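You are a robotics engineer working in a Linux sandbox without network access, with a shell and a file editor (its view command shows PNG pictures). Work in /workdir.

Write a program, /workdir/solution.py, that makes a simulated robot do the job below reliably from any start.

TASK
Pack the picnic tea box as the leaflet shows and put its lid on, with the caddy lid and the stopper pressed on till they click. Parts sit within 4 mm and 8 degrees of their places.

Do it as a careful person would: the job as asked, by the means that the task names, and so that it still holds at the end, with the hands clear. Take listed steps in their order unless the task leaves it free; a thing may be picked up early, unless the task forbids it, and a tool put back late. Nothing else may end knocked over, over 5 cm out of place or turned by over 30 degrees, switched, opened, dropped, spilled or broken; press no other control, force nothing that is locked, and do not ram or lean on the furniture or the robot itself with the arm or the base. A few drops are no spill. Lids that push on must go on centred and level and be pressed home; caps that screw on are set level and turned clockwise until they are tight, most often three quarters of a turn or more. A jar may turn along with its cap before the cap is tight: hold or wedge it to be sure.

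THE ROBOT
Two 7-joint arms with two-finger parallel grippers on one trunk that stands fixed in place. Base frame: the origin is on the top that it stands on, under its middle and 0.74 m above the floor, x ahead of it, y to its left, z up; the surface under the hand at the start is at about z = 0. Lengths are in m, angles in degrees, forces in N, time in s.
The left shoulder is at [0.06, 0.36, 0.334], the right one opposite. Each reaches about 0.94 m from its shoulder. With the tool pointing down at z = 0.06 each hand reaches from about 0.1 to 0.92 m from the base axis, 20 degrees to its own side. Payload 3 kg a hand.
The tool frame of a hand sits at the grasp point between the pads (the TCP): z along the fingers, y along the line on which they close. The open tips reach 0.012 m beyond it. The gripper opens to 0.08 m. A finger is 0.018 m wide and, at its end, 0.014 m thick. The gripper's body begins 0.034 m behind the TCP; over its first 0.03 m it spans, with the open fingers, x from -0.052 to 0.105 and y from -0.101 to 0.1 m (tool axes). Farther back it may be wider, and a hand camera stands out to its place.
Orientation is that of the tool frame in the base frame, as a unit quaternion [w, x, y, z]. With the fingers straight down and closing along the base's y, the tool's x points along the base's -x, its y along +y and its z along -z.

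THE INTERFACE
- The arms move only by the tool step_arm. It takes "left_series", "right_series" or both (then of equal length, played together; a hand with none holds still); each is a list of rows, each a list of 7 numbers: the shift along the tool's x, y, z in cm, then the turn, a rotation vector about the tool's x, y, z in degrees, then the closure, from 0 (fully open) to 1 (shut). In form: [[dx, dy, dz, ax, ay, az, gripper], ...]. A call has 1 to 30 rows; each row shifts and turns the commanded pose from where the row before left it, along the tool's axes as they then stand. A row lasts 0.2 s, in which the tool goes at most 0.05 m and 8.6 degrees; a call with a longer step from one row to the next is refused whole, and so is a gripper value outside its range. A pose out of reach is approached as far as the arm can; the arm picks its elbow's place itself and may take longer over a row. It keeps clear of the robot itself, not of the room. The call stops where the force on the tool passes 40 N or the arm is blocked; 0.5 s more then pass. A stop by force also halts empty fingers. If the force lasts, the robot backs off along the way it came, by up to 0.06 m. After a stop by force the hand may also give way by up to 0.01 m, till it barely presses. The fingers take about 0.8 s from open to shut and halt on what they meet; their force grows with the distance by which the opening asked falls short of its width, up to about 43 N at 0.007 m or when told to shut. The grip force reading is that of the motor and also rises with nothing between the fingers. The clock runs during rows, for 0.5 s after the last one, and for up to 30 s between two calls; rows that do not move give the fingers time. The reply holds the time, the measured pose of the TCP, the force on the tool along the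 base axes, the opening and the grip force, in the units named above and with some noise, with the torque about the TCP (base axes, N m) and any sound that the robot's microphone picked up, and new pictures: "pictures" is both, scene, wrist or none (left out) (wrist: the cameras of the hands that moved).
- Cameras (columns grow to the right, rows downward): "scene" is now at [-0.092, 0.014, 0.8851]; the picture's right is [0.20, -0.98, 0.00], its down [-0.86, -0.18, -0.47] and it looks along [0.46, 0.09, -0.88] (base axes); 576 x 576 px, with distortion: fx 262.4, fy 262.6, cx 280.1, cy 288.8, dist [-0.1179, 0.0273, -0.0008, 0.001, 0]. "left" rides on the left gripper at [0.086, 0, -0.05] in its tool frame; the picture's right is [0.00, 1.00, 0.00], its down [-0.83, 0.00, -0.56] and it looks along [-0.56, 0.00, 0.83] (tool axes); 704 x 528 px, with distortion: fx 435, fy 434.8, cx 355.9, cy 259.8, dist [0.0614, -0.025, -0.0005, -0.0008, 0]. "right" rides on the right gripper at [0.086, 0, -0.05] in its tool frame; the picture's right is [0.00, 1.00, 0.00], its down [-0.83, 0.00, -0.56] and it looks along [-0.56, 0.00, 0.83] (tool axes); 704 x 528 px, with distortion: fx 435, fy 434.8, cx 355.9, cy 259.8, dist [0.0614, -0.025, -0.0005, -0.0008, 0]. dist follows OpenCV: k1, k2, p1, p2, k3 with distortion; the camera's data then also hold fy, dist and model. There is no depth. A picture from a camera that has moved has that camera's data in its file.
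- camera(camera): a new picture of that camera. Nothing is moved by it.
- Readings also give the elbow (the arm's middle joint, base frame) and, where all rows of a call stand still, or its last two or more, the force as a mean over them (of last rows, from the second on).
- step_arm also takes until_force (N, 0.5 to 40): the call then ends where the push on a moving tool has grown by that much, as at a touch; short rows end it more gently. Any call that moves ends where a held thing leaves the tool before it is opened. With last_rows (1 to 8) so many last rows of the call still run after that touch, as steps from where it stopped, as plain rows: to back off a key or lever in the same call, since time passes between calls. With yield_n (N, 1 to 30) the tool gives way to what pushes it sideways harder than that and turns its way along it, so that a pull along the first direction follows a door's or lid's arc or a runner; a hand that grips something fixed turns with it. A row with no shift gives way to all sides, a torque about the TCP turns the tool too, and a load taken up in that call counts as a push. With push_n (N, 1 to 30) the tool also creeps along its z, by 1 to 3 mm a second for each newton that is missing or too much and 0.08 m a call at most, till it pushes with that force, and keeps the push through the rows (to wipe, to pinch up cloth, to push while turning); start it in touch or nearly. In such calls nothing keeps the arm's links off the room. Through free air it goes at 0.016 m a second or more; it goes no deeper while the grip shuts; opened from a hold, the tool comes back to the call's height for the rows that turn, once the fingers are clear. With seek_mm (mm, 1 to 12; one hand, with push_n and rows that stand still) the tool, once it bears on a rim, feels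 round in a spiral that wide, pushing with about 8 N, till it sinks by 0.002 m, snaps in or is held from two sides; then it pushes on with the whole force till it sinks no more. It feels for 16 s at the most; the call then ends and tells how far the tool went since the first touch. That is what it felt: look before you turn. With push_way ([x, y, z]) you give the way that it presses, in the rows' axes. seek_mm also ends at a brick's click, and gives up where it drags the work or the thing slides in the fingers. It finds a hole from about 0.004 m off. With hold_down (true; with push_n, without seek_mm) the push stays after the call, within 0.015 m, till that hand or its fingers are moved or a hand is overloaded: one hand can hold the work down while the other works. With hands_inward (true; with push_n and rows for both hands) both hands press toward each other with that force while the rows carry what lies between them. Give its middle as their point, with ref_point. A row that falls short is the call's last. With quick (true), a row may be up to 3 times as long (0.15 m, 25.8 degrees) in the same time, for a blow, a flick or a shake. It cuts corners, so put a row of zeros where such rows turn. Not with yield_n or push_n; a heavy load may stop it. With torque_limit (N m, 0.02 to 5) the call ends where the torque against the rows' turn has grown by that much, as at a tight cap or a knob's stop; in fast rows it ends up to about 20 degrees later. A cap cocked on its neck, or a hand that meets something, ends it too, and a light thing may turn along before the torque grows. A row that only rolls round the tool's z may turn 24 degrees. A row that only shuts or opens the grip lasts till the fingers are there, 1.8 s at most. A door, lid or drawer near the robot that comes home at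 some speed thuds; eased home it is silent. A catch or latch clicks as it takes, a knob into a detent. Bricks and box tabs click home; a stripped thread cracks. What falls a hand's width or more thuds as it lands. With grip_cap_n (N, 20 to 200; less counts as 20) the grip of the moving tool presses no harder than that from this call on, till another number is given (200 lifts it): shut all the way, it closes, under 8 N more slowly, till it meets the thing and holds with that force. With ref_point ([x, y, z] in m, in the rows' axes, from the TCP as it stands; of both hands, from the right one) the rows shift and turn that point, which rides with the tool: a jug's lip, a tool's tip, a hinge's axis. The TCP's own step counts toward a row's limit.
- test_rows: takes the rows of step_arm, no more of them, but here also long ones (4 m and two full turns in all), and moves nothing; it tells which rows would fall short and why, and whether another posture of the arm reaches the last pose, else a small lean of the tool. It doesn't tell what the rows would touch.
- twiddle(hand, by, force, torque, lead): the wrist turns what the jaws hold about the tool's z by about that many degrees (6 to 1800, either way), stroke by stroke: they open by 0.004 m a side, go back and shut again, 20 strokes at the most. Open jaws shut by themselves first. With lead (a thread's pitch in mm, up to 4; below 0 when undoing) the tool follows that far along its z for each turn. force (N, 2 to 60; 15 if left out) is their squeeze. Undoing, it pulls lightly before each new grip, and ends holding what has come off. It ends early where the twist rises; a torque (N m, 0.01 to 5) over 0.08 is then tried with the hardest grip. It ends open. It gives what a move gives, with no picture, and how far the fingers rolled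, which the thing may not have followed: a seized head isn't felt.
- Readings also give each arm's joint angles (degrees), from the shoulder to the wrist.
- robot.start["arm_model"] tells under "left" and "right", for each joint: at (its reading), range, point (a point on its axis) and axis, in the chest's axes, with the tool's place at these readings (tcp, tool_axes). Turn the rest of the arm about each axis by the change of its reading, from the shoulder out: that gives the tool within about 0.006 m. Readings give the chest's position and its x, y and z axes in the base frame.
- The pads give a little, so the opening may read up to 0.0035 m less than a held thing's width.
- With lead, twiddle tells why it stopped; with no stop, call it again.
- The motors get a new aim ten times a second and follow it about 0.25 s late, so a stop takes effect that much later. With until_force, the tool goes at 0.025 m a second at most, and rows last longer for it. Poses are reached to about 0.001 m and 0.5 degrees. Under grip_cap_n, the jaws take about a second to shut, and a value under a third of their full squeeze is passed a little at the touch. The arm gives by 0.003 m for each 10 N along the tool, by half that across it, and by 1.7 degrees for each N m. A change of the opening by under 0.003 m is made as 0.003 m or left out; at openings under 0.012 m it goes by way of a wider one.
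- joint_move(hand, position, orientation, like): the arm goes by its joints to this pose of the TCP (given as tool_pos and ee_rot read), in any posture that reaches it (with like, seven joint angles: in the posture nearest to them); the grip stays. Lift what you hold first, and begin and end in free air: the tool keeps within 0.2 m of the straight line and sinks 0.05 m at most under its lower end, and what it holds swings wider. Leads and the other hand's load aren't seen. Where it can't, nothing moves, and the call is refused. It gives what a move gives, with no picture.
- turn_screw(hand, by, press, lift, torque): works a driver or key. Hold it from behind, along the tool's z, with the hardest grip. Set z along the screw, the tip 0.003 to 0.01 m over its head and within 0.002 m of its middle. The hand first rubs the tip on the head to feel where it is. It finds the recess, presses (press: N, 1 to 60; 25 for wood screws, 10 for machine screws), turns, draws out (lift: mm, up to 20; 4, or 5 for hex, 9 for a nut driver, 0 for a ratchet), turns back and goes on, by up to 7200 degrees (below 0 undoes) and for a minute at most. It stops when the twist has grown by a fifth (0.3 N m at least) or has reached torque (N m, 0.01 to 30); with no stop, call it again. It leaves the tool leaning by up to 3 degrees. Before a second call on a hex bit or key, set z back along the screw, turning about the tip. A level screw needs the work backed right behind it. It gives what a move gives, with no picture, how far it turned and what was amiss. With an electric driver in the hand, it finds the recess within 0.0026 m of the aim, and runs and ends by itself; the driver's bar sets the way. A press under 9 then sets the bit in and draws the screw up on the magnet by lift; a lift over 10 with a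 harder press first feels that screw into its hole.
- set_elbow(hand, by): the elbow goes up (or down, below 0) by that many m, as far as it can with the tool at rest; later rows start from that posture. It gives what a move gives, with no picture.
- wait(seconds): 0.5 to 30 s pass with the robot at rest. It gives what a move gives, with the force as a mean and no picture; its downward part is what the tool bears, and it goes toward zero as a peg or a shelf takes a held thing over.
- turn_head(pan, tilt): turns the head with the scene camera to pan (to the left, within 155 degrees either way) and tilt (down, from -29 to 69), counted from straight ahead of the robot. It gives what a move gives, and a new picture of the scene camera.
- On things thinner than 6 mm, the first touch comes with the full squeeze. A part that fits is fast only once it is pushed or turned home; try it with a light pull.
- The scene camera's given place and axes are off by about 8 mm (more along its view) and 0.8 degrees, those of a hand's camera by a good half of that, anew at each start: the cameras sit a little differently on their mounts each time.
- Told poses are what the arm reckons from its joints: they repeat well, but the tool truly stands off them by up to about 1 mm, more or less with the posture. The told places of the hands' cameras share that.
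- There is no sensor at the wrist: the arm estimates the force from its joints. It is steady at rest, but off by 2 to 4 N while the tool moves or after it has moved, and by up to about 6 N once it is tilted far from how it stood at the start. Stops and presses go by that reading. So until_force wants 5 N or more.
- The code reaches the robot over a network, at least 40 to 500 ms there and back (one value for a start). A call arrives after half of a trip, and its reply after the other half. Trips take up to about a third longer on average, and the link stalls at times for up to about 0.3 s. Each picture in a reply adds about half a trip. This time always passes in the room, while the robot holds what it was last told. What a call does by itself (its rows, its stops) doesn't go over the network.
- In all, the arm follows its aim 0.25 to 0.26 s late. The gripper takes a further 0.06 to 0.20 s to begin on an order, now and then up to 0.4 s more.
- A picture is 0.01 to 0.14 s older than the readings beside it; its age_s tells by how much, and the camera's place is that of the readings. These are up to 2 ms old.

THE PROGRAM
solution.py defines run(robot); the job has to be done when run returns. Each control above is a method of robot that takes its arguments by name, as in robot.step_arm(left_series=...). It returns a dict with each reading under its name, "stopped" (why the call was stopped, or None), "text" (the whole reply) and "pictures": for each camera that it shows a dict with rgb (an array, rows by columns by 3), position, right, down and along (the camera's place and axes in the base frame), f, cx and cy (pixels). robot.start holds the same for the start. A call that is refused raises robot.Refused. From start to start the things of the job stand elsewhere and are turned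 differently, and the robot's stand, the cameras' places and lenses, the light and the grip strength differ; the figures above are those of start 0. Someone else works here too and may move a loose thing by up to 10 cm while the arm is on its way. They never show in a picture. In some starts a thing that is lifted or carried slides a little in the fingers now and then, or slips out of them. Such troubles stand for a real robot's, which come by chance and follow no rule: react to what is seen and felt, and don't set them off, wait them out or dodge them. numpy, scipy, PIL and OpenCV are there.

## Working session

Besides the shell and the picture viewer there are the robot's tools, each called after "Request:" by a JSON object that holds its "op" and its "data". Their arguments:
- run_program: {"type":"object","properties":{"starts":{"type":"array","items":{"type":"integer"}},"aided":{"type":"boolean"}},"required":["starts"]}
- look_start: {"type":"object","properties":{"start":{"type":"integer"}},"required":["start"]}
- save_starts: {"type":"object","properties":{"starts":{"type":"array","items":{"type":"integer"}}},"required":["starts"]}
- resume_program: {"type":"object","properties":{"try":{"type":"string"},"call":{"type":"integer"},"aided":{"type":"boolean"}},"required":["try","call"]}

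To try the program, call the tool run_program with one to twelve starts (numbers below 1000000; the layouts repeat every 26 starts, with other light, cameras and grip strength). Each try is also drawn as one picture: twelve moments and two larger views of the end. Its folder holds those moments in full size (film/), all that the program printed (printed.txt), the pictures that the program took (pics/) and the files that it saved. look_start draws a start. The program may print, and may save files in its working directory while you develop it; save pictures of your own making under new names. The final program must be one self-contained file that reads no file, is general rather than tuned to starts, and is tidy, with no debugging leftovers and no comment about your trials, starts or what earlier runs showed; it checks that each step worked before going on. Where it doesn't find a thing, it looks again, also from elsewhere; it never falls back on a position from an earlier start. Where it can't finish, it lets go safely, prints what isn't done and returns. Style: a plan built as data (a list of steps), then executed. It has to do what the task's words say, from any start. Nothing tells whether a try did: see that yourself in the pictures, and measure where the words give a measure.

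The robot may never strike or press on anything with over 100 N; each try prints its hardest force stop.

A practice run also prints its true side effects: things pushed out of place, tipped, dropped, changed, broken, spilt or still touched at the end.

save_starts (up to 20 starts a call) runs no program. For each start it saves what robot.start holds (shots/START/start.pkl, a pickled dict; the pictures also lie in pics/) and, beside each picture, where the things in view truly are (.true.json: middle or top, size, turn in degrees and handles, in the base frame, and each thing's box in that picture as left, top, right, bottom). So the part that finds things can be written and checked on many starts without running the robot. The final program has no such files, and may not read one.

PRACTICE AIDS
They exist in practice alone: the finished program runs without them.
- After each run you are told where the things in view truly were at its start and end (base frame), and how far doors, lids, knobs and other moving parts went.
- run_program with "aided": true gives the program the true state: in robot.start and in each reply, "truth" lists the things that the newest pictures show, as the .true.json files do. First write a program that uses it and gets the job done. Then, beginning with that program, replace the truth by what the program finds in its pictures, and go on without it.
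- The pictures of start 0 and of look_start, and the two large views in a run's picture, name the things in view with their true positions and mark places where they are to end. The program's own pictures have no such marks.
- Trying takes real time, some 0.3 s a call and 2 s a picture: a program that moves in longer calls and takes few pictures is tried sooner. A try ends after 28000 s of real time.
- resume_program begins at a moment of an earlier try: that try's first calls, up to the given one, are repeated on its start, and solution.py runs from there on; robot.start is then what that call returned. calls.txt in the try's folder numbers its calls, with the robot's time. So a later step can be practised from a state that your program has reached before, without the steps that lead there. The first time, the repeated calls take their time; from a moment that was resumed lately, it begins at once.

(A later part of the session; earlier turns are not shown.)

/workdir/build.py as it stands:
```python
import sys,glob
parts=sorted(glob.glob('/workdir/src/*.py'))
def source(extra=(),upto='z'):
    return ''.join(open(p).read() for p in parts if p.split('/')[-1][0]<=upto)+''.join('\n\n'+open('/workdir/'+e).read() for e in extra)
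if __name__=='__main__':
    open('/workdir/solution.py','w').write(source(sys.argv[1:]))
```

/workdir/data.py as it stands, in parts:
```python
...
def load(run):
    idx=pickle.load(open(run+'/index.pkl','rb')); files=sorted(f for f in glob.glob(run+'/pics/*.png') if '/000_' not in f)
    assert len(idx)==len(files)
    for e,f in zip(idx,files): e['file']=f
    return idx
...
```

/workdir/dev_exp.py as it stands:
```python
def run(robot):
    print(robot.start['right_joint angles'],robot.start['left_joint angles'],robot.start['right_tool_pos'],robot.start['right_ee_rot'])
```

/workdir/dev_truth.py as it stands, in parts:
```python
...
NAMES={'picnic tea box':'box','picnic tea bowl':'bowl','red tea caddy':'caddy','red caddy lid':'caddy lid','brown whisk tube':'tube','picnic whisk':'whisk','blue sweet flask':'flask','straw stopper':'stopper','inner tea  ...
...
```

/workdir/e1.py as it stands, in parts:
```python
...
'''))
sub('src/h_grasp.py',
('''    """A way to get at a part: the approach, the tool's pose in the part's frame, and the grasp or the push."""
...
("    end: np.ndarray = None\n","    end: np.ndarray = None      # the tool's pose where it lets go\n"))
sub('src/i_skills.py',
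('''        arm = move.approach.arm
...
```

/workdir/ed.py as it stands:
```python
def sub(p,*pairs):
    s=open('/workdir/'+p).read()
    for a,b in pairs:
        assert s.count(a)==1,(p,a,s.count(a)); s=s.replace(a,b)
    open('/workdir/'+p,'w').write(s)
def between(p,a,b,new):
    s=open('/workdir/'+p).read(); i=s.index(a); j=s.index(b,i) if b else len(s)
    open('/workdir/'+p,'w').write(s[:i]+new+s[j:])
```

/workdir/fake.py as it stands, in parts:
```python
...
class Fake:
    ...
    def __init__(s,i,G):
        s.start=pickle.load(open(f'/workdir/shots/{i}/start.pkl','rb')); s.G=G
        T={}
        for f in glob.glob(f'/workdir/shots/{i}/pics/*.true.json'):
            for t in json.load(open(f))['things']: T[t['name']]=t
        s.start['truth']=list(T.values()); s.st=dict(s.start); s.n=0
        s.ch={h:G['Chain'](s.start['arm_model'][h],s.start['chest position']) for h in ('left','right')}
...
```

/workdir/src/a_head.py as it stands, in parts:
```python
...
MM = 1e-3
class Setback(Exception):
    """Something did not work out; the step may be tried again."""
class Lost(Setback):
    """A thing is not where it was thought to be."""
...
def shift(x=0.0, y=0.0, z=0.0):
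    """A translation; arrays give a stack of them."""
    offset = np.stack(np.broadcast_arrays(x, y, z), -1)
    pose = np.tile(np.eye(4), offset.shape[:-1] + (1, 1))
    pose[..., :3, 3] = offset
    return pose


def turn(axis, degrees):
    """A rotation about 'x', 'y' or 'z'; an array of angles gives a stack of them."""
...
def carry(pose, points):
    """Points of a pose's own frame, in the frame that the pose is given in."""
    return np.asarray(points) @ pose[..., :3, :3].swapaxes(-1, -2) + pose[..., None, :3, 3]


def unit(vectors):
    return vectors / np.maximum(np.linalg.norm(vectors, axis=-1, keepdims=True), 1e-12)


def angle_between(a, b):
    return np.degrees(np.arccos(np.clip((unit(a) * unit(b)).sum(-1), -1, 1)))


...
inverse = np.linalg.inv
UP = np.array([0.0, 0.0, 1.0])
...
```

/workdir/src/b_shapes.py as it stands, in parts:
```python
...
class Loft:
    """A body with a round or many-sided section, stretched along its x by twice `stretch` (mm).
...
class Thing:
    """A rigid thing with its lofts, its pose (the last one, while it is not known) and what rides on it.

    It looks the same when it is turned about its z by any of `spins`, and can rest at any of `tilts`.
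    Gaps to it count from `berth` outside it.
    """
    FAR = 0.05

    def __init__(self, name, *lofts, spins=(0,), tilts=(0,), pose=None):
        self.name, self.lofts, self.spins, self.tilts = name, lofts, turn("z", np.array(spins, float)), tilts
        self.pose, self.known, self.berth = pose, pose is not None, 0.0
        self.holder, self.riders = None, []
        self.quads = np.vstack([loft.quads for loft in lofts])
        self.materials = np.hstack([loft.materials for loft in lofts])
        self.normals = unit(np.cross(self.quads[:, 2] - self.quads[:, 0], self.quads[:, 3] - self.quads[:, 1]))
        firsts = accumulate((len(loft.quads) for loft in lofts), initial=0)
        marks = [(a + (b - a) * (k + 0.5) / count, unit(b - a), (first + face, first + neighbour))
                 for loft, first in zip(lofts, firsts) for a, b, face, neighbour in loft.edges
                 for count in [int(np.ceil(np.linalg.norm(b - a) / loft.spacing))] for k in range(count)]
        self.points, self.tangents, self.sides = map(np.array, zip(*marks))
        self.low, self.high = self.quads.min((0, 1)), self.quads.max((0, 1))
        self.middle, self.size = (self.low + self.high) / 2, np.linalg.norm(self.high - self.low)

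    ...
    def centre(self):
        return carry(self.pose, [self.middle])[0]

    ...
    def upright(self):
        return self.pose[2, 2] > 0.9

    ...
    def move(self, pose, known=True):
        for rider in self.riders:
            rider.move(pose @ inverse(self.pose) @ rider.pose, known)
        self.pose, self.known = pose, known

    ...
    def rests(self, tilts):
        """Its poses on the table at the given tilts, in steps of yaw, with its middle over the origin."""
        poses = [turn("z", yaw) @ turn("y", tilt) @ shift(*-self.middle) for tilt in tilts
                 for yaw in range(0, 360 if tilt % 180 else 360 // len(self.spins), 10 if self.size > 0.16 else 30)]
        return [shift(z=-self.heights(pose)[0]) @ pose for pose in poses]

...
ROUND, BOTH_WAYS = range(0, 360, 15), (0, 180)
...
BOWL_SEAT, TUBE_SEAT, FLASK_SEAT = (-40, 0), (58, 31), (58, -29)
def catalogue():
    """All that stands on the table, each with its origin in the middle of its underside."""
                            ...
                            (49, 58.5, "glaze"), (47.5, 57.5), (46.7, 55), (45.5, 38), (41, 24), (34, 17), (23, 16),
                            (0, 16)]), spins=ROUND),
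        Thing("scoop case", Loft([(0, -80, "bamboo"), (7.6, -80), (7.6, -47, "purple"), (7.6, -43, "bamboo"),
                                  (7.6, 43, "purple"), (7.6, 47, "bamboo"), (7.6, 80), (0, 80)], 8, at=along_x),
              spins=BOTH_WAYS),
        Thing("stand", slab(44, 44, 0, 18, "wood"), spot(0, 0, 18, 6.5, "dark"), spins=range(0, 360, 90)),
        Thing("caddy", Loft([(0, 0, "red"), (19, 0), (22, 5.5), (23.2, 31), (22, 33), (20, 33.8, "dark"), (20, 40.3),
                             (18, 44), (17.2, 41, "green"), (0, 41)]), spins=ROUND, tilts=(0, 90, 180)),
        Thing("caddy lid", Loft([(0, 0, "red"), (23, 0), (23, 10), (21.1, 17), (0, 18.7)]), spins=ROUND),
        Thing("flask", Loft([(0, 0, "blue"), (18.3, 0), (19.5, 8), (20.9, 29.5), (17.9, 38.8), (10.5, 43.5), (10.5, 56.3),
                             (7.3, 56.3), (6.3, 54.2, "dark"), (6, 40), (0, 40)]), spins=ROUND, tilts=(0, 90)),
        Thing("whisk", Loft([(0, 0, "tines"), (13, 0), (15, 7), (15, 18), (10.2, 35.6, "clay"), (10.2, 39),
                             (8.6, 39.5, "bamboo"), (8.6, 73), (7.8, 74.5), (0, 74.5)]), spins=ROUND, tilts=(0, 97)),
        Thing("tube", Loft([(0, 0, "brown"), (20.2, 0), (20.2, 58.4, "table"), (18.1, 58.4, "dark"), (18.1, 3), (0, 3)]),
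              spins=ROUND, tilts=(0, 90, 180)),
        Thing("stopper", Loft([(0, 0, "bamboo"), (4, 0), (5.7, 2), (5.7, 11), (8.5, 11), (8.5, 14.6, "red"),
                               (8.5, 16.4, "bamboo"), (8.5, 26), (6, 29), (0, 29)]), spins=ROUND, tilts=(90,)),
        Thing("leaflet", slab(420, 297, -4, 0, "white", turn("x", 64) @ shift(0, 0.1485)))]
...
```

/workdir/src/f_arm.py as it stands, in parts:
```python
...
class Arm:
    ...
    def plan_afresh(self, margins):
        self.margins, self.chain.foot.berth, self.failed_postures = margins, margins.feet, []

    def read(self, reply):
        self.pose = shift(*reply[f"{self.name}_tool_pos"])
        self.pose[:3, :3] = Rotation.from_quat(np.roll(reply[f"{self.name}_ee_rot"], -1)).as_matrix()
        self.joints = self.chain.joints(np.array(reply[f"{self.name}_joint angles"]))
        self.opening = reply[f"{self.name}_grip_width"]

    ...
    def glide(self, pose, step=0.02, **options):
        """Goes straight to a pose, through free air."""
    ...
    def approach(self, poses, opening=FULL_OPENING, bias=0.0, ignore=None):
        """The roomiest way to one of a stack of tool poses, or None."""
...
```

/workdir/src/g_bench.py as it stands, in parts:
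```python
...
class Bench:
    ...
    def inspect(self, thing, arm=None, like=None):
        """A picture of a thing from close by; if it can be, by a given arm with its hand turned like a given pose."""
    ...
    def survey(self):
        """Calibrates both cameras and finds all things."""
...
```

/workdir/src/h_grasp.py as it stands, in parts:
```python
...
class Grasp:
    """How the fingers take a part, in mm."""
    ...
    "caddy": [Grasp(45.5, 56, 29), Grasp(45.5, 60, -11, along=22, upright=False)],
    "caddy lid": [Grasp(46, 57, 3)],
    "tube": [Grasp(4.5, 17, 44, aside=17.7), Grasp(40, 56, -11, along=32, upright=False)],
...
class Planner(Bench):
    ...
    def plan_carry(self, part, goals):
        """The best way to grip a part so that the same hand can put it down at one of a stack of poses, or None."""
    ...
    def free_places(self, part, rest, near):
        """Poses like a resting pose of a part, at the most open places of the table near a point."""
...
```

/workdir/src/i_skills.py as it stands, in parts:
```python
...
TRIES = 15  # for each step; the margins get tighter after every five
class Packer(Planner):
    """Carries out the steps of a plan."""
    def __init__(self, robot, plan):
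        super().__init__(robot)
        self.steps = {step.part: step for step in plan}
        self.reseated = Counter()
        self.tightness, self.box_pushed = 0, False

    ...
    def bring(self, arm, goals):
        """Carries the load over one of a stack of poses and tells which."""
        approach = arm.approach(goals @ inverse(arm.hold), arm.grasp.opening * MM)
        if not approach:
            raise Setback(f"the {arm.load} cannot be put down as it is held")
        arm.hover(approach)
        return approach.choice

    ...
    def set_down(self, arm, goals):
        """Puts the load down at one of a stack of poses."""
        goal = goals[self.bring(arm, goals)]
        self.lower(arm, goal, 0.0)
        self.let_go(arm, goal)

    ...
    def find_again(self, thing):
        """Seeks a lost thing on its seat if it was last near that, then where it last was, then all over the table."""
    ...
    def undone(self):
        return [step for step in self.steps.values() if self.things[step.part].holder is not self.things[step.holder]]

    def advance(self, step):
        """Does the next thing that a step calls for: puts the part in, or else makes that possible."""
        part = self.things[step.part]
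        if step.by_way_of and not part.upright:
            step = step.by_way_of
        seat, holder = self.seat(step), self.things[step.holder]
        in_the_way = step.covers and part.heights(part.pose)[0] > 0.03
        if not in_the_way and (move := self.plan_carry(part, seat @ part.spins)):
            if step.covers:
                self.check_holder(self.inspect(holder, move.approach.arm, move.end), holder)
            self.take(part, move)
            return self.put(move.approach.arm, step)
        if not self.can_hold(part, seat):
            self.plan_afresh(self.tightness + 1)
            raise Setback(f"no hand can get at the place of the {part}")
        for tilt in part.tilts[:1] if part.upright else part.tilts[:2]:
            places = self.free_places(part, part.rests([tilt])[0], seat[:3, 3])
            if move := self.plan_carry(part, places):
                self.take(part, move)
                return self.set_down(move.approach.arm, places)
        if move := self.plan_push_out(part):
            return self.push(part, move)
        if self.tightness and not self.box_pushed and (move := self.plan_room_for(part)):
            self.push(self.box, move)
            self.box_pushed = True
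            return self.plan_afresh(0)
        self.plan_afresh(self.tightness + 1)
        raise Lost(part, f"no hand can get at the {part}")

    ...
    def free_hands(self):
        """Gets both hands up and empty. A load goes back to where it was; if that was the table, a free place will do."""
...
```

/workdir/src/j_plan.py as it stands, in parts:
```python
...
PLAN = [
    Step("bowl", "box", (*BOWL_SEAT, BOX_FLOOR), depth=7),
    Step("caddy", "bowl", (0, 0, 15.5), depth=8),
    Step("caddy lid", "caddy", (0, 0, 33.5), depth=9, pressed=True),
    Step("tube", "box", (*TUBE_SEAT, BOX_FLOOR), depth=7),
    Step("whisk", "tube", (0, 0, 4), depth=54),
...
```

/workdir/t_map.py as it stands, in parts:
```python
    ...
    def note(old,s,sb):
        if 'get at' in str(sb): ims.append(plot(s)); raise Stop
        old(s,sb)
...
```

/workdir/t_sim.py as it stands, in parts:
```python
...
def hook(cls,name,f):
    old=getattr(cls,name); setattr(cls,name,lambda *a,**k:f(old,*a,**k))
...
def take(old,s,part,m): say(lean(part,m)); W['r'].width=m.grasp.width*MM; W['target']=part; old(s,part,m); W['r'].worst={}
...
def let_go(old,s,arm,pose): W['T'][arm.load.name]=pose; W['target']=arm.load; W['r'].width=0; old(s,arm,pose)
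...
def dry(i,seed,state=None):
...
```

```bash
cd /workdir; ls runs/019_start29 | head -20; cat > chk.py <<'E'
"""chk.py RUN: last true place of each part against its seat (mm), from the dev records"""
import build,sys,glob; exec(build.source(['dev_truth.py']))
for d in sorted(glob.glob('runs/%03d_start*'%int(sys.argv[1]))):
    R=pickle.load(open(d+'/rec.pkl','rb')); last={}; box=None
    for e in R:
        T={NAMES[t['name']]:t for t in e['truth'] if t['name'] in NAMES}
        box=T.get('box',box)
        for n,t in T.items():
            if box: last[n]=(carry(inverse(shift(*box['centre'][:2])@turn('z',box['yaw'])),[t['centre']])[0]*1000,t['tilt'],(t['yaw']-box['yaw']+90)%180-90)
    want={'bowl':(*BOWL_SEAT,36),'caddy':(*BOWL_SEAT,44),'caddy lid':(*BOWL_SEAT,66),'tube':(*TUBE_SEAT,36),'whisk':(*TUBE_SEAT,48),'flask':(*FLASK_SEAT,35),'stopper':(*FLASK_SEAT,67),'tray':(0,0,105),'scoop case':(0,0,103),'lid':(0,0,135)}
    s=d[5:]
    for n,w in want.items():
        p,tilt,yaw=last[n]; s+=' %s %.1f/%.0f/%d'%(n[:2]+n[-1],np.hypot(*(p[:2]-w[:2])),p[2]-w[2],tilt)+('/%.0f'%yaw if n in('tray','lid','scoop case') else '')
    print(s)
E
python chk.py 19; python chk.py 17
```

```text
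calls.txt
film
film.png
log.txt
pics
printed.txt
rec.pkl
solution.py
019_start29 bol 0.4/0/0 cay 1.7/0/0 cad 1.7/0/0 tue 0.7/0/0 whk 1.5/0/0 flk 1.0/0/0 str 1.0/0/0 try 0.0/0/0/1 sce 0.0/0/0/1 lid 0.0/0/0/1
019_start30 bol 1.3/0/0 cay 1.5/0/0 cad 1.5/0/0 tue 1.7/0/0 whk 2.2/0/0 flk 0.4/0/0 str 0.4/0/0 try 0.0/0/0/-1 sce 1.4/0/0/-1 lid 1.0/0/0/0
019_start31 bol 1.3/0/0 cay 1.1/0/0 cad 1.1/0/0 tue 1.1/0/0 whk 2.1/0/0 flk 0.5/0/0 str 0.5/0/0 try 0.0/0/0/0 sce 1.0/0/0/-1 lid 0.0/0/0/-1
019_start32 bol 2.5/0/0 cay 1.1/0/0 cad 1.1/0/0 tue 0.8/0/0 whk 2.2/0/0 flk 2.0/0/0 str 2.0/0/0 try 1.0/0/0/1 sce 2.2/0/0/1 lid 1.4/0/0/1
019_start33 bol 1.8/0/0 cay 1.3/0/0 cad 1.3/0/0 tue 1.2/0/0 whk 1.9/0/0 flk 1.3/0/0 str 1.3/0/0 try 1.4/0/0/0 sce 1.0/0/0/0 lid 2.2/0/0/0
019_start35 bol 1.5/0/0 cay 2.2/0/0 cad 2.2/0/0 tue 1.5/0/0 whk 2.3/0/0 flk 0.7/0/0 str 0.7/0/0 try 1.0/0/0/1 sce 1.0/0/0/1 lid 0.0/0/0/1
019_start36 bol 2.8/0/0 cay 2.8/0/0 cad 2.8/0/0 tue 1.0/0/0 whk 1.0/0/0 flk 0.6/0/0 str 0.6/0/0 try 0.0/0/0/0 sce 0.0/0/0/1 lid 1.0/0/0/1
019_start38 bol 1.7/0/0 cay 2.4/0/0 cad 2.4/0/0 tue 0.1/0/0 whk 0.1/0/0 flk 2.2/0/0 str 2.2/0/0 try 1.0/0/0/0 sce 0.0/0/0/0 lid 1.0/0/0/0
019_start39 bol 2.0/0/0 cay 2.2/0/0 cad 2.2/0/0 tue 1.0/0/0 whk 1.4/0/0 flk 1.0/0/0 str 1.0/0/0 try 0.0/0/0/0 sce 0.0/0/0/1 lid 1.0/0/0/0
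019_start40 bol 2.5/0/0 cay 2.3/0/0 cad 2.3/0/0 tue 0.8/0/0 whk 1.5/0/0 flk 0.9/0/0 str 0.9/0/0 try 1.0/0/0/0 sce 1.4/0/0/0 lid 2.0/0/0/0
019_start42 bol 1.3/0/0 cay 2.3/0/0 cad 2.3/0/0 tue 0.7/0/0 whk 0.8/0/0 flk 1.8/0/0 str 1.8/0/0 try 1.0/0/0/-1 sce 2.2/0/0/0 lid 1.0/0/0/0
019_start49 bol 2.0/0/0 cay 2.2/0/0 cad 2.2/0/0 tue 0.6/0/0 whk 0.6/0/0 flk 2.1/0/0 str 2.1/0/0 try 1.0/0/0/0 sce 0.0/0/0/0 lid 0.0/0/0/0
017_start1 bol 1.9/0/0 cay 3.2/0/0 cad 3.2/0/0 tue 0.5/0/0 whk 1.3/0/0 flk 1.3/0/0 str 1.3/0/0 try 1.4/0/0/1 sce 1.4/0/0/0 lid 1.4/0/0/1
017_start11 bol 1.8/0/0 cay 1.8/0/0 cad 1.8/0/0 tue 1.0/0/0 whk 2.0/0/0 flk 1.1/0/0 str 1.1/0/0 try 1.4/0/0/0 sce 1.4/0/0/0 lid 1.0/0/0/0
017_start14 bol 1.7/0/0 cay 1.7/0/0 cad 1.7/0/0 tue 1.8/0/0 whk 1.9/0/0 flk 1.8/0/0 str 208.4/-59/90 try 337.0/-86/0/-58 sce 464.8/-95/0/-64 lid 258.9/-118/0/68
017_start15 bol 2.5/0/0 cay 2.5/0/0 cad 2.5/0/0 tue 1.6/0/0 whk 2.5/0/0 flk 1.1/0/0 str 1.1/0/0 try 0.0/0/0/0 sce 1.4/0/0/0 lid 0.0/0/0/0
017_start19 bol 1.9/0/0 cay 2.7/0/0 cad 2.7/0/0 tue 0.5/0/0 whk 1.2/0/0 flk 2.6/0/0 str 2.6/0/0 try 1.4/0/0/1 sce 1.0/0/0/1 lid 1.4/0/0/1
017_start2 bol 1.0/0/0 cay 1.4/0/0 cad 1.4/0/0 tue 1.4/0/0 whk 2.2/0/0 flk 2.2/0/0 str 2.2/0/0 try 1.0/0/0/1 sce 1.0/0/0/1 lid 1.0/0/0/1
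017_start21 bol 2.3/0/0 cay 1.4/0/0 cad 1.4/0/0 tue 0.3/0/0 whk 0.3/0/0 flk 1.1/0/0 str 1.1/0/0 try 1.0/0/0/0 sce 1.0/0/0/0 lid 1.0/0/0/-1
017_start23 bol 1.0/0/0 cay 1.0/0/0 cad 1.0/0/0 tue 1.4/0/0 whk 1.4/0/0 flk 495.2/-7/0 str 601.0/-58/90 try 363.1/-86/0/63 sce 242.9/-95/0/-3 lid 306.4/-118/0/55
017_start24 bol 1.3/0/0 cay 1.3/0/0 cad 1.3/0/0 tue 1.6/0/0 whk 1.6/0/0 flk 0.4/0/0 str 0.4/0/0 try 1.0/0/0/0 sce 1.0/0/0/0 lid 2.2/0/0/0
017_start25 bol 2.3/0/0 cay 1.3/0/0 cad 1.3/0/0 tue 1.6/0/0 whk 1.3/0/0 flk 1.6/0/0 str 1.6/0/0 try 1.0/0/0/0 sce 2.0/0/0/0 lid 1.4/0/0/0
017_start26 bol 1.5/0/0 cay 0.7/0/0 cad 0.7/0/0 tue 0.0/0/0 whk 1.0/0/0 flk 0.5/0/0 str 0.5/0/0 try 1.4/0/0/0 sce 2.2/0/0/0 lid 2.2/0/0/0
017_start8 bol 0.5/0/0 cay 0.5/0/0 cad 0.5/0/0 tue 1.1/0/0 whk 2.0/0/0 flk 0.6/0/0 str 0.6/0/0 try 0.0/0/0/0 sce 1.0/0/0/0 lid 1.4/0/0/0
```

```bash
cd /workdir; cat > t_tmp3.py <<'E'
import build,sys,glob; exec(build.source(['dev_truth.py'])); np.set_printoptions(precision=1,suppress=True,linewidth=200)
want={'bowl':BOWL_SEAT,'caddy':BOWL_SEAT,'tube':TUBE_SEAT,'whisk':TUBE_SEAT,'flask':FLASK_SEAT}
A={n:[] for n in want}
for d in sorted(glob.glob('runs/01[3579]_start*')):
    try: R=pickle.load(open(d+'/rec.pkl','rb'))
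    except Exception: continue
    seq={n:[] for n in want}
    for e in R:
        T={NAMES[t['name']]:t for t in e['truth'] if t['name'] in NAMES}
        if 'box' not in T: continue
        B=inverse(shift(*T['box']['centre'][:2])@turn('z',T['box']['yaw']))
        for n in want:
            if n in T:
                o=carry(B,[T[n]['centre']])[0,:2]*1000-want[n]
                if np.hypot(*o)<8 and T[n]['centre'][2]<0.05: seq[n].append(o)
    for n in want:
        if len(seq[n])>3: A[n].append(np.r_[np.mean(seq[n][:2],0),np.mean(seq[n][-4:],0)])
for n,a in A.items():
    a=np.array(a); print(n,len(a),'first mean',a[:,:2].mean(0),'sd',a[:,:2].std(0),'last mean',a[:,2:].mean(0),'sd',a[:,2:].std(0),'max',np.sort(np.hypot(*a[:,2:].T))[-5:])
print(R[-1]['truth'][:1] or R[5]['truth'][:1])
E
python t_tmp3.py; ./lg 19_39 'STEP caddy ' 'STEP caddy lid' | grep -v "^[0-9]* [0-9]*s [lr] [0-9]* \(uf[0-9]* \)\?p .*g [0-9]* $" | cut -c1-150 | head -60
```

```text
bowl 45 first mean [ 0.3 -0.1] sd [1.1 1.2] last mean [0.3 0. ] sd [1.1 1.1] max [2.3 2.5 2.5 2.7 2.8]
caddy 44 first mean [ 0.1 -0.1] sd [1.3 1.2] last mean [ 0.3 -0. ] sd [1.3 1.1] max [2.7 2.8 2.9 3.2 3.2]
tube 42 first mean [-0.3 -0. ] sd [0.8 1. ] last mean [-0.3 -0. ] sd [0.7 0.8] max [1.6 1.7 1.7 1.8 1.8]
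whisk 42 first mean [-0.2 -0.1] sd [1.3 1.3] last mean [-0.2 -0. ] sd [1.2 1.2] max [2.4 2.7 2.8 2.8 4. ]
flask 37 first mean [-0.2  0.3] sd [0.9 0.7] last mean [-0.1  0.4] sd [1.  0.9] max [2.  2.1 2.2 2.2 2.7]
[{'name': 'picnic tea box', 'centre': [0.439, -0.176, 0.046], 'size': [0.205, 0.14, 0.092], 'yaw': 103.0, 'tilt': 0, 'foot_top_z': [0.0, 0.092], 'n': 394}]
=== STEP caddy 92 233s
 plan caddy right lean 0 to 0 score 10.1 (0.0, 0.0) 1s
96 pic caddy True 0.95/171 mv [-0. -0.1] err [0.6 0.1 0. ] tilt 0.0/0
99 pic still caddy True 0.76/147
103 250s r 8 p [445.9 -427.9 152.1] F [-3.1 -0.6 -1.4] w 12.4 g 0 STOP r6: the held thing left the tool; the commanded pose is now the measured one 
!!! SETBACK Lost('the caddy slipped out of the fingers')
109 pic accept caddy 1.59 err [2.5 0.2 0. ] tilt 180.0/180
112 pic accept caddy 1.59 err [-0.8 0.8 0. ] tilt 180.0/180
=== STEP caddy 112 265s
 plan caddy None 4s
 plan caddy None 3s
 plan caddy right lean 30 to 60 score 8.1 (22, 0.0) 3s
115 pic117 282s r 1 p [544.6 -417.3 199.5] F [-0.7 -1.5 -0.7] w 60.0 g 0 
 caddy True 0.94/88 mv [0.1 0. ] err [-0.8 0.8 0. ] tilt 180.0/180
120 pic still caddy False 0.24/97
124 pic126 297s r 1 p [545.4 -417.1 200.1] F [-2.7 -0.6 -0.2] w 60.0 g 0 
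 caddy True 0.94/88 mv [0.1 -0.1] err [-0.7 0.7 0. ] tilt 180.0/180
138 328s r 14 uf6 p [500.8 -622.4 24.2] F [-2.8 -3.2 -0.1] w 44.0 g 26 STOP r14: touch 
 LOWER caddy [-0.7 0.4 0.3]
 release caddy z 23.9 in box [-461.6 -79.9 23.9]
=== STEP caddy 141 333s
 plan caddy None 3s
 plan caddy right lean 30 to 60 score 7.2 (22, 0.0) 3s
144 pic147 348s r 1 p [500.6 -619.6 200. ] F [-2.9 -1. 1. ] w 60.2 g 0 
 caddy True 0.86/135 mv [-1.4 0.2] err [-0.4 -0.8 1.2] tilt 90.0/90
150 pic still caddy True 0.33/151
154 359s r 9 p [498.3 -619.9 130.3] F [-2.1 -1. 0. ] w 0.0 g 20 STOP r6: the held thing left the tool; the commanded pose is now the measured one 
!!! SETBACK Lost('the caddy slipped out of the fingers')
160 pic accept caddy 1.80 err [-2. 0.9 0. ] tilt 180.0/180
163 pic accept caddy 1.83 err [0.3 -1. 0. ] tilt 180.0/180
=== STEP caddy 163 374s
 plan caddy None 4s
 plan caddy None 4s
 plan caddy right lean 30 to 60 score 8.5 (22, 0.0) 3s
166 pic168 398s r 1 p [462. -568.5 199.7] F [-1.6 -2.9 0.7] w 60.0 g 0 
 caddy True 0.95/81 mv [-0.7 -0.1] err [-0.5 -1.1 0. ] tilt 180.0/180
171 pic still caddy False 0.30/90
175 pic177 410s r 1 p [462.2 -569. 199.9] F [-1.8 -3.1 -2. ] w 60.0 g 0 
 caddy True 0.96/82 mv [0.1 -0.1] err [-0.4 -1.2 0. ] tilt 180.0/180
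187 439s r 14 uf6 p [381.7 -383.4 23.2] F [-0.8 -2.7 0.3] w 44.2 g 27 STOP r14: touch 
 LOWER caddy [0.5 0.3 -0.1]
 release caddy z 22.7 in box [-220.6 37.1 22.7]
=== STEP caddy 190 444s
 plan caddy None 2s
 plan caddy None 2s
 plan caddy right lean 0 to 0 score 11.2 (22, 0.0) 2s
194 pic caddy True 0.76/100 mv [2.8 2.2] err [-0.2 -0.8 0.2] tilt 90.0/90
197 pic still caddy True 0.47/97
206 482s r 14 uf6 p [499.9 -621. 24.6] F [-1.2 -1.4 1. ] w 44.7 g 27 STOP r13: touch 
 LOWER caddy [0.2 -0.6 0. ]
 release caddy z 23.0 in box [-461.7 -58.9 23. ]
=== STEP caddy 209 487s
 plan caddy None 3s
 plan caddy right lean 30 to 60 score 7.5 (22, 0.0) 2s
212 pic215 504s r 1 p [499.7 -619.8 200.3] F [-1.3 -2.4 0. ] w 59.7 g 0 
 caddy True 0.85/139 mv [6.9 -3.4] err [-0.1 -0.4 1.2] tilt 90.0/90
218 pic still caddy True 0.25/150
229 534s r 14 uf6 p [382.7 -381.5 22.5] F [-2. -3.6 -0.7] w 43.9 g 27 STOP r12: touch 
 LOWER caddy [0.7 -0. 1.8]
 release caddy z 1.8 in box [-200.8 48.2 1.8]
```

```bash
cd /workdir; cat >> t_tmp3.py <<'E'
print('---')
for d in sorted(glob.glob('runs/01[3579]_start*')):
    try: R=pickle.load(open(d+'/rec.pkl','rb'))
    except Exception: continue
    seq={n:[] for n in want}
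    for e in R:
        T={NAMES[t['name']]:t for t in e['truth'] if t['name'] in NAMES}
        if 'box' not in T: continue
        B=inverse(shift(*T['box']['centre'][:2])@turn('z',T['box']['yaw']))
        for n in want:
            if n in T:
                o=carry(B,[T[n]['centre']])[0,:2]*1000-want[n]
                if np.hypot(*o)<8 and T[n]['centre'][2]<0.05: seq[n].append(o)
    for a,b in(('whisk','tube'),('caddy','bowl')):
        if len(seq[a])>3 and np.hypot(*np.mean(seq[a][-4:],0))>2.55: print(d,a,np.mean(seq[a][:1],0),np.mean(seq[a][-4:],0),b,np.mean(seq[b][:1],0),np.mean(seq[b][-4:],0))
E
python t_tmp3.py | sed -n '/^---/,$p'; grep -h "EXAMINE whisk\|EXAMINE bowl" runs/019_start*/log.txt | sed -e 's/  */ /g' | cut -c1-130 | sort | awk 'NR%2'
```

```text
---
runs/013_start5 caddy [-3.  -1.8] [-2.  -2.5] bowl [-2.  -2.7] [-1.  -2.5]
runs/013_start7 whisk [ 1.9 -1.6] [-2.  -1.8] tube [ 1.2 -0.4] [-0.8 -1.1]
runs/013_start9 whisk [ 0.6 -0.8] [2.4 1.4] tube [1.5 0.3] [1.5 0.3]
runs/015_start18 whisk [-1.5  2.4] [-2.1  3.3] tube [-0.8  0.3] [-1.3  1.3]
runs/017_start1 caddy [-1.1 -0.6] [-0.9 -3. ] bowl [-0.  -1.5] [-0.1 -1.9]
runs/017_start11 whisk [-3.  -0.7] [-2.7 -0.7] tube [-1.  -0.2] [-1.  -0.2]
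runs/017_start19 caddy [-1.1  1.6] [1.8 2. ] bowl [-1.1  2.6] [-0.2  1.9]
runs/019_start35 caddy [-1.2  0.4] [-2.9 -0.7] bowl [-1.2  0.4] [-2.   1.2]
runs/019_start36 caddy [-2.2 -1.8] [-2.2 -1.8] bowl [-1.2 -1.8] [-2.2 -1.8]
 EXAMINE bowl level 0.77 mv 2.1 0.77/81 xy 2.2 dz 0.6 seat err [-0.1 -2.3 0.3] tilt 0.0/0
 EXAMINE bowl level 0.78 mv 2.0 0.79/90 xy 1.8 dz 0.4 seat err [1.9 1.2 0.3] tilt 0.0/0
 EXAMINE bowl level 0.81 mv 1.6 0.82/86 xy 1.6 dz 0.1 seat err [1.2 1.4 0.3] tilt 0.0/0
 EXAMINE bowl level 0.84 mv 1.0 0.85/90 xy 1.1 dz 0.6 seat err [-0.3 -1.7 0.3] tilt 0.0/0
 EXAMINE bowl level 0.85 mv 1.6 0.85/92 xy 1.9 dz 0.9 seat err [ 0.3 -1. 0.3] tilt 0.0/0
 EXAMINE bowl level 0.92 mv 2.1 0.92/107 xy 2.1 dz 0.4 seat err [-2.1 0. 0.3] tilt 0.0/0
 EXAMINE whisk level 0.52 mv 0.6 0.64/128 xy 5.1 dz 1.7 seat err [-0.3 0.5 0.3] tilt 0.0/0
 EXAMINE whisk level 0.61 mv 1.1 0.65/118 xy 4.2 dz 1.4 seat err [0.6 0.1 0.3] tilt 0.0/0
 EXAMINE whisk level 0.64 mv 0.6 0.61/125 xy 1.6 dz 0.7 seat err [-0.5 -0.6 0.3] tilt 0.0/0
 EXAMINE whisk level 0.65 mv 0.5 0.64/124 xy 1.8 dz 0.6 seat err [-0.1 -0.7 0.3] tilt 0.0/0
 EXAMINE whisk level 0.68 mv 1.0 0.63/125 xy 1.0 dz 0.6 seat err [ 1.1 -0.5 0.3] tilt 0.0/0
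 EXAMINE whisk level 0.72 mv 0.5 0.71/118 xy 1.4 dz 0.3 seat err [-0.4 0.2 0.3] tilt 0.0/0
```

```bash
cd /workdir; cat > t_tmp3.py <<'E'
import build,sys,glob; exec(build.source(['dev_truth.py'])); np.set_printoptions(precision=1,suppress=True,linewidth=200)
want={'bowl':BOWL_SEAT,'caddy':BOWL_SEAT,'tube':TUBE_SEAT,'whisk':TUBE_SEAT,'flask':FLASK_SEAT}; C=catalogue()
A={n:[] for n in want}
for d in sorted(glob.glob('runs/01[3579]_start*')):
    try: R=pickle.load(open(d+'/rec.pkl','rb'))
    except Exception: continue
    for e,f in zip(R,R[1:]):
        n=e['load']
        if n in want and f.get('examine',[0])[0]==n:
            T,U=({NAMES[t['name']]:t for t in x['truth'] if t['name'] in NAMES} for x in (e,f))
            if n not in U or 'box' not in U or U[n]['centre'][2]>0.05: continue
            X=unit(e['tool'][:2,:2].T); believed=carry(e['poses'][n],[C[n].middle])[0]
            side=np.sign(X[1]@(believed-e['tool'][:3,3])[:2]) if n in('bowl','tube') else 1; X[1]*=side
            seat=carry(shift(*U['box']['centre'][:2])@turn('z',U['box']['yaw']),[[*np.array(want[n])*MM,0]])[0]
            held=X@(np.array(T[n]['centre'])-believed)[:2]*1000 if n in T else [np.nan]*2
            A[n].append(np.r_[X@(np.array(U[n]['centre'])-seat)[:2]*1000,held,T[n]['tilt'] if n in T else np.nan])
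for n,a in A.items():
    a=np.array(a); print(n,len(a),'placed mean',a[:,:2].mean(0),'sd',a[:,:2].std(0),'| held',np.nanmedian(a[:,2:],0),'sd',np.nanstd(a[:,2:],0))
E
python t_tmp3.py
```

```text
bowl 45 placed mean [-0.2 -0.4] sd [1.1 1. ] | held [0.  0.1 1. ] sd [1.1 0.4 0.3]
caddy 44 placed mean [ 0.2 -0.1] sd [1.2 1.4] | held [ 0.5 -0.1  0. ] sd [0.5 0.5 0.4]
tube 42 placed mean [-0.2 -0.2] sd [0.8 1. ] | held [-0.1 -0.5  0. ] sd [0.7 0.5 0.4]
whisk 45 placed mean [-0.1 -0.1] sd [1.3 1.4] | held [-0.2  0.1  0. ] sd [0.8 0.4 1. ]
flask 40 placed mean [ 0.1 -0.1] sd [0.9 0.9] | held [-0.1  0.1  0. ] sd [0.5 0.3 0.3]
```

```bash
cd /workdir; for f in runs/01[3579]_start*/log.txt; do awk -v f=${f:5:11} '/slipped out/{p=1; split(prev,a," "); w=a[3]; next} p&&/accept|EXAMINE|WIPE/{print f,w,$0; p=0} {prev=$0}' $f | sed -e 's/  */ /g' -e 's/err \[[^]]*\]//' -e 's/accept//' | cut -c1-90; done; ./lg 19_40 'STEP caddy lid' 'STEP tube' | grep -v "^[0-9]* [0-9]*s [lr] [0-9]* \(uf[0-9]* \)\?p .*g [0-9]* $" | cut -c1-220 | head -50
```

```text
013_start10 step  caddy 1.55  tilt 90.0/90
013_start10 step  caddy 1.46  tilt 0.0/0
013_start10 step  tray 1.26  tilt 0.0/0 dyaw -0.3
013_start13 step  stopper 1.31  tilt 90.0/91
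013_start6/ step  stopper 1.38  tilt 90.0/136
015_start1/ step  caddy 1.53  tilt 90.0/90
015_start1/ join  caddy 0.45  tilt 90.0/180
015_start2/ join  stopper 1.68  tilt 90.0/90
017_start1/ join  caddy 1.63  tilt 0.0/0
017_start2/ join  stopper 1.68  tilt 90.0/90
017_start26 step  flask 1.77  tilt 90.0/90
019_start29 step  caddy 1.65  tilt 0.0/0
019_start29 step  caddy 1.63  tilt 0.0/0
019_start31 step  bowl 1.52  tilt 0.0/0
019_start32 step  stopper 1.53  tilt 90.0/90
019_start32 join  stopper 1.70  tilt 90.0/90
019_start33 step  tube 1.78  tilt 0.0/0
019_start36 step  scoop case 1.74  tilt 0.0/0 dyaw 0.4
019_start39 step  caddy 1.59  tilt 180.0/180
019_start39 step  caddy 1.80  tilt 180.0/180
019_start49 step  flask 1.66  tilt 90.0/90
=== STEP caddy lid 108 318s
 plan caddy lid None 0s
 plan caddy lid None 0s
 plan caddy lid None 10s
!!! SETBACK Lost('no hand can get at the caddy lid')
111 pic accept caddy lid 1.65 err [-0.4 -0.5 0.4] tilt 0.0/0
121 pic accept caddy lid 1.63 err [0.1 0.6 0.4] tilt 0.0/0
=== STEP caddy lid 121 362s
 plan caddy lid None 0s
 plan caddy lid None 0s
 plan caddy lid None 9s
 plan box left lean 0 None score 7.1 None [0. 0. 0.] 2s
125 pic box True 0.80/209 mv [0.3 0.3] err [-0.3 0. 0. ] tilt 0.0/0 dyaw 0.1
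128 pic still box True 0.63/147
=== STEP caddy lid 132 396s
 plan caddy lid None 1s
 plan caddy lid None 1s
 plan caddy lid None 11s
!!! SETBACK Lost('no hand can get at the caddy lid')
142 pic accept caddy lid 1.63 err [-0.3 -0.7 0.4] tilt 0.0/0
152 pic accept caddy lid 1.65 err [0.4 0.7 0.4] tilt 0.0/0
=== STEP caddy lid 152 464s
 plan caddy lid left lean 10 to 10 score 8.3 (0.0, 0.0) 1s
156 pic caddy lid True 0.86/107 mv [-0.6 0. ] err [-0.2 0.7 0.4] tilt 0.0/0
157 474s l 8 p [187.2 -288.2 99.2] F [0. 0.9 -1. ] w 57.4 g 0 left hand out of reach, approached as far as the arm can: row 6 (row 6: the arm would meet the robot's body; short by 0.013 m and 0.0 degrees) 
 off [0.4 0.1 50.6] 0.2
158 475s l 3 p [187.1 -288.2 99.5] F [0. 0.9 -1. ] w 57.4 g 0 left hand out of reach, approached as far as the arm can: row 1 (row 1: the arm would meet the robot's body; short by 0.017 m and 0.0 degrees) 
 off [0.3 0.1 50.9] 0.3
!!! SETBACK Setback('the left hand fell short')
=== STEP caddy lid 160 479s
 plan caddy lid left lean 20 to 20 score 8.1 (0.0, 0.0) 2s
163 pic165 489s l 1 p [187.5 -287.8 199.9] F [0.9 1.7 -2.5] w 57.4 g 0 
 caddy lid True 0.90/105 mv [0.8 0.1] err [0.6 0.8 0.4] tilt 0.0/0
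168 pic still caddy lid True 0.65/101
175 pic box True 0.87/171 mv [-2.3 -1.9] err [-0.1 0.7 0. ] tilt 0.0/0 dyaw -0.0
 caddy True 0.67/150 mv [-0.3 -0.4] err [0.7 0.7 0.5] tilt 0.0/0
178 520s l 20 uf6 p [310.1 -153.1 74. ] F [-0.2 0.7 -0.8] w 45.6 g 42 STOP r19: touch 
 LOWER caddy lid [-0.3 0.2 1. ]
 INSERT caddy lid caddy True [-0.3 0.2 1. ]
179 523s l 8 uf14 p [310.2 -153.3 72.8] F [-0.6 2.5 11.3] w 45.6 g 43 heard: snap 
 off [0.1 -0.2 6. ] 0.0
 off [-0.9 0.8 -5.7] 0.0
 PRESS 14 True [312. -148.9 59.2]
 release caddy lid z 56.1 in box [-41.3 -0.5 56.1]
```

```bash
cd /workdir; export OMP_NUM_THREADS=1; mkdir -p bak/v19; cp src/*.py bak/v19/; python - <<'E'
from ed import *
sub('src/b_shapes.py',('''        Thing("caddy lid", Loft([(0, 0, "red"), (23, 0), (23, 10), (21.1, 17), (0, 18.7)]), spins=ROUND),
''','''        Thing("caddy lid", Loft([(0, 15, "red"), (20.5, 14), (20.5, 0), (23, 0), (23, 10), (21.1, 17), (0, 18.7)]),
              spins=ROUND, tilts=(0, 90, 180)),
'''))
sub('src/h_grasp.py',('''[Grasp(46, 57, 3)],''','''[Grasp(46, 57, 3), Grasp(46, 60, -10, along=5, upright=False)],'''))
import json,glob
B={}
for i in range(26):
    for f in glob.glob(f'shots/{i}/pics/*.true.json'):
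        for t in json.load(open(f))['things']:
            if t['name']=='picnic tea box': B[i]=t['centre'][:2]
open('dev_exp.py','w').write('BOXES=%r\n'%B+'''
SCEN={8:('caddy lid',90,0),19:('caddy lid',105,0),24:('caddy lid',135,0.06),25:('caddy lid',135,0.06),21:('caddy lid',40,0.13),
 4:('whisk',90,0.04),9:('whisk',70,0.04),15:('whisk',30,0.13),12:('tube',90,0.03),17:('tube',140,0.05),18:('bowl',40,0.12),22:('lid',35,0.13)}
NEED={'caddy lid':('bowl','caddy','caddy lid'),'whisk':('tube','whisk'),'tube':('tube',),'bowl':('bowl',),'lid':('tray','lid')}
def tumble(p,name,tilt,h):
    part=p.things[name]
    for k,dz in enumerate((0,0,0.02,0.04,0.06)):
        p.plan_afresh(k>0); places=shift(z=h+dz)@p.free_places(part,part.rests([tilt])[0],np.array([0.4,-0.3]))
        if move:=p.plan_carry(part,places): break
        if move:=p.plan_carry(part,places:=places@turn('z',90)): break
    else:
        far=p.free_places(part,part.rests([0])[0],np.array([0.45,-0.3])); p.take(part,m:=p.plan_carry(part,far)); p.set_down(m.approach.arm,far); raise Setback('moved first')
    arm=move.approach.arm; p.take(part,move); L('TUMBLE',name,tilt,h+dz)
    if h+dz: goal=places[p.bring(arm,places)]; arm.glide(goal@inverse(arm.hold)); p.let_go(arm,goal)
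    else: p.set_down(arm,places)
    with suppress(Setback):
        for pose in (None,arm.pose@turn('z',90)): p.inspect(part,arm,pose); L('LIES',STATE['truth'].get(name))
    p.note(Lost(part,'tumbled'))
def _run(robot):
    c=[t['centre'][:2] for t in robot.start['truth'] if t['name']=='picnic tea box'][0]
    name,tilt,h=SCEN[min(BOXES,key=lambda i:np.hypot(*np.subtract(BOXES[i],c)))]
    p=Packer(robot,[s for s in PLAN if s.part in NEED[name]]); p.survey()
    for _ in range(4):
        try:
            p.free_hands()
            if not p.things[name].known: p.find_again(p.things[name])
            tumble(p,name,tilt,h); break
        except Setback as s: p.note(s)
    p.work(); print(name,tilt,h,'undone',[s.part for s in p.undone()])
''')
E
cat > t_tmp3.py <<'E'
from t_sim import *
exec(open('dev_exp.py').read())
L=say; STATE={'truth':{}}
def work(old,p):
    p.survey(); name,tilt,h=SCEN[I]
    for _ in range(3):
        try: tumble(p,name,tilt,h); break
        except Setback as s: p.note(s)
    part=p.things[name]; W['T'][name]=shift(*part.centre[:2])@turn('z',50)@part.rests([min(part.tilts,key=lambda t:abs(t-tilt-10))])[0]
    p.steps={k:s for k,s in p.steps.items() if k in NEED[name]}; old(p)
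hook(Packer,'work',work)
for I in map(int,sys.argv[1:]): dry(I,0)
E
(python t_tmp3.py 8 19 24 25 21 4 > tmp/o1.txt 2>&1 &) ; python t_tmp3.py 9 15 12 17 18 22 > tmp/o2.txt 2>&1; sleep 100; cut -c1-330 tmp/o1.txt tmp/o2.txt
```

```text
 8:0 FAIL r30 TUMBLE caddy lid 90 0 down LIES None LIES None <tumbled> |bol r2 |cay l10 |cad r0 down r0 down r0 down r0 down r0 down r0 down r0 down r0 down r0 down r0 down r0 down r0 down r0 down r0 down r0 down [86 moves, 177s]
 9:0 ok r20 TUMBLE whisk 70 0.04 LIES None LIES None <tumbled> |tue l0 |whk r24 down l0 [73 moves, 25s]
15:0 ok l0 TUMBLE whisk 30 0.13 LIES None LIES None <tumbled> |tue l0 |whk l0 [52 moves, 12s]
12:0 ok r20 TUMBLE tube 90 0.03 LIES None LIES None <tumbled> |tue r24 down r0 [45 moves, 16s]
17:0 ok r52 TUMBLE tube 140 0.05 LIES None LIES None <tumbled> |tue l38 down l30 down l0 [61 moves, 44s]
18:0 ok r2 TUMBLE bowl 40 0.12 LIES None LIES None <tumbled> |bol r2 [39 moves, 9s]
22:0 ok l30 TUMBLE lid 35 0.13 LIES None LIES None <tumbled> |try l0 |lid r0 [74 moves, 16s]
```

```bash
cd /workdir; export OMP_NUM_THREADS=1; cut -c1-330 tmp/o1.txt | tail -n +2; pkill -f t_tmp3; python - <<'E'
from ed import *
sub('src/b_shapes.py',
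('''    It looks the same when it is turned about its z by any of `spins`, and can rest at any of `tilts`.
    Gaps to it count from `berth` outside it.
''','''    It looks the same when it is turned about its z by any of `spins`, and can rest at any of `tilts`.
    Let go at one of `flops`, it settles upright. Gaps to it count from `berth` outside it.
'''),
('''    def __init__(self, name, *lofts, spins=(0,), tilts=(0,), pose=None):
        self.name, self.lofts, self.spins, self.tilts = name, lofts, turn("z", np.array(spins, float)), tilts
''','''    def __init__(self, name, *lofts, spins=(0,), tilts=(0,), flops=(), pose=None):
        self.name, self.lofts, self.tilts, self.flops = name, lofts, tilts, flops
        self.spins = turn("z", np.array(spins, float))
'''),
("spins=ROUND, tilts=(0, 90, 180)),\n        Thing(\"flask\"","spins=ROUND, tilts=(0, 90, 180), flops=(40,)),\n        Thing(\"flask\""))
sub('src/i_skills.py',
('''        for tilt in part.tilts[:1] if part.upright else part.tilts[:2]:
''','''        for tilt in part.tilts[:1] if part.upright else sorted(part.tilts[:2] + part.flops):
'''),
('''                return self.set_down(move.approach.arm, places)
''','''                self.set_down(move.approach.arm, places)
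                return part.move(part.pose, known=tilt in part.tilts)
'''))
sub('src/h_grasp.py',("Grasp(46, 60, -10, along=5, upright=False)","Grasp(46, 60, -7, along=6, upright=False)"))
sub('dev_exp.py',("    p.work();","    global TRIES; TRIES=7; p.work();"))
sub('t_tmp3.py',("hook(Packer,'work',work)","""hook(Packer,'work',work); G['TRIES']=6
def lg(old,s,arm,pose):
    t=arm.load; old(s,arm,pose); say('tilt %.0f'%angle_between(pose[:3,2],UP))
    if 30<angle_between(pose[:3,2],UP)<60: W['T'][t.name]=shift(*t.centre[:2])@t.rests([0])[0]
hook(Packer,'let_go',lg)"""))
E
(python t_tmp3.py 8 19 21 > tmp/o1.txt 2>&1 &) ; python t_tmp3.py 24 25 4 > tmp/o2.txt 2>&1; sleep 10; cut -c1-330 tmp/o1.txt tmp/o2.txt
```

```text
 8:0 ok r30 TUMBLE caddy lid 90 0 down tilt 90 LIES None LIES None <tumbled> |bol r2 tilt 0 |cay l10 tilt 0 |cad l10 down tilt 40 r0 tilt 0 [76 moves, 33s]
19:0 ok r30 TUMBLE caddy lid 105 0.02 tilt 105 LIES None LIES None <tumbled> |bol l10 tilt 0 |cay r0 tilt 0 |cad r0 down tilt 40 r0 tilt 0 [66 moves, 37s]
21:0 ok r0 TUMBLE caddy lid 40 0.13 tilt 40 LIES None LIES None <tumbled> |bol r30 down tilt 0 r2 tilt 0 |cay r10 tilt 0 |cad r0 down tilt 40 l0 tilt 0 [60 moves, 40s]
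24:0 ok r30 TUMBLE caddy lid 135 0.12 tilt 135 LIES None LIES None <tumbled> |bol r2 tilt 0 |cay l0 tilt 0 |cad r30 down tilt 90 l0 down tilt 40 r0 tilt 0 [83 moves, 64s]
25:0 ok r30 TUMBLE caddy lid 135 0.12 tilt 135 LIES None LIES None <tumbled> |bol l2 tilt 0 |cay l0 tilt 0 |cad r30 down tilt 90 r0 down tilt 40 r0 tilt 0 [69 moves, 58s]
 4:0 ok l24 TUMBLE whisk 90 0.04 tilt 90 LIES None LIES None <tumbled> |tue l10 tilt 0 |whk r20 down tilt 0 r0 tilt 0 [68 moves, 21s]
```

```bash
cd /workdir; python build.py dev_truth.py dev_log.py dev_exp.py
```

```text
(no output)
```

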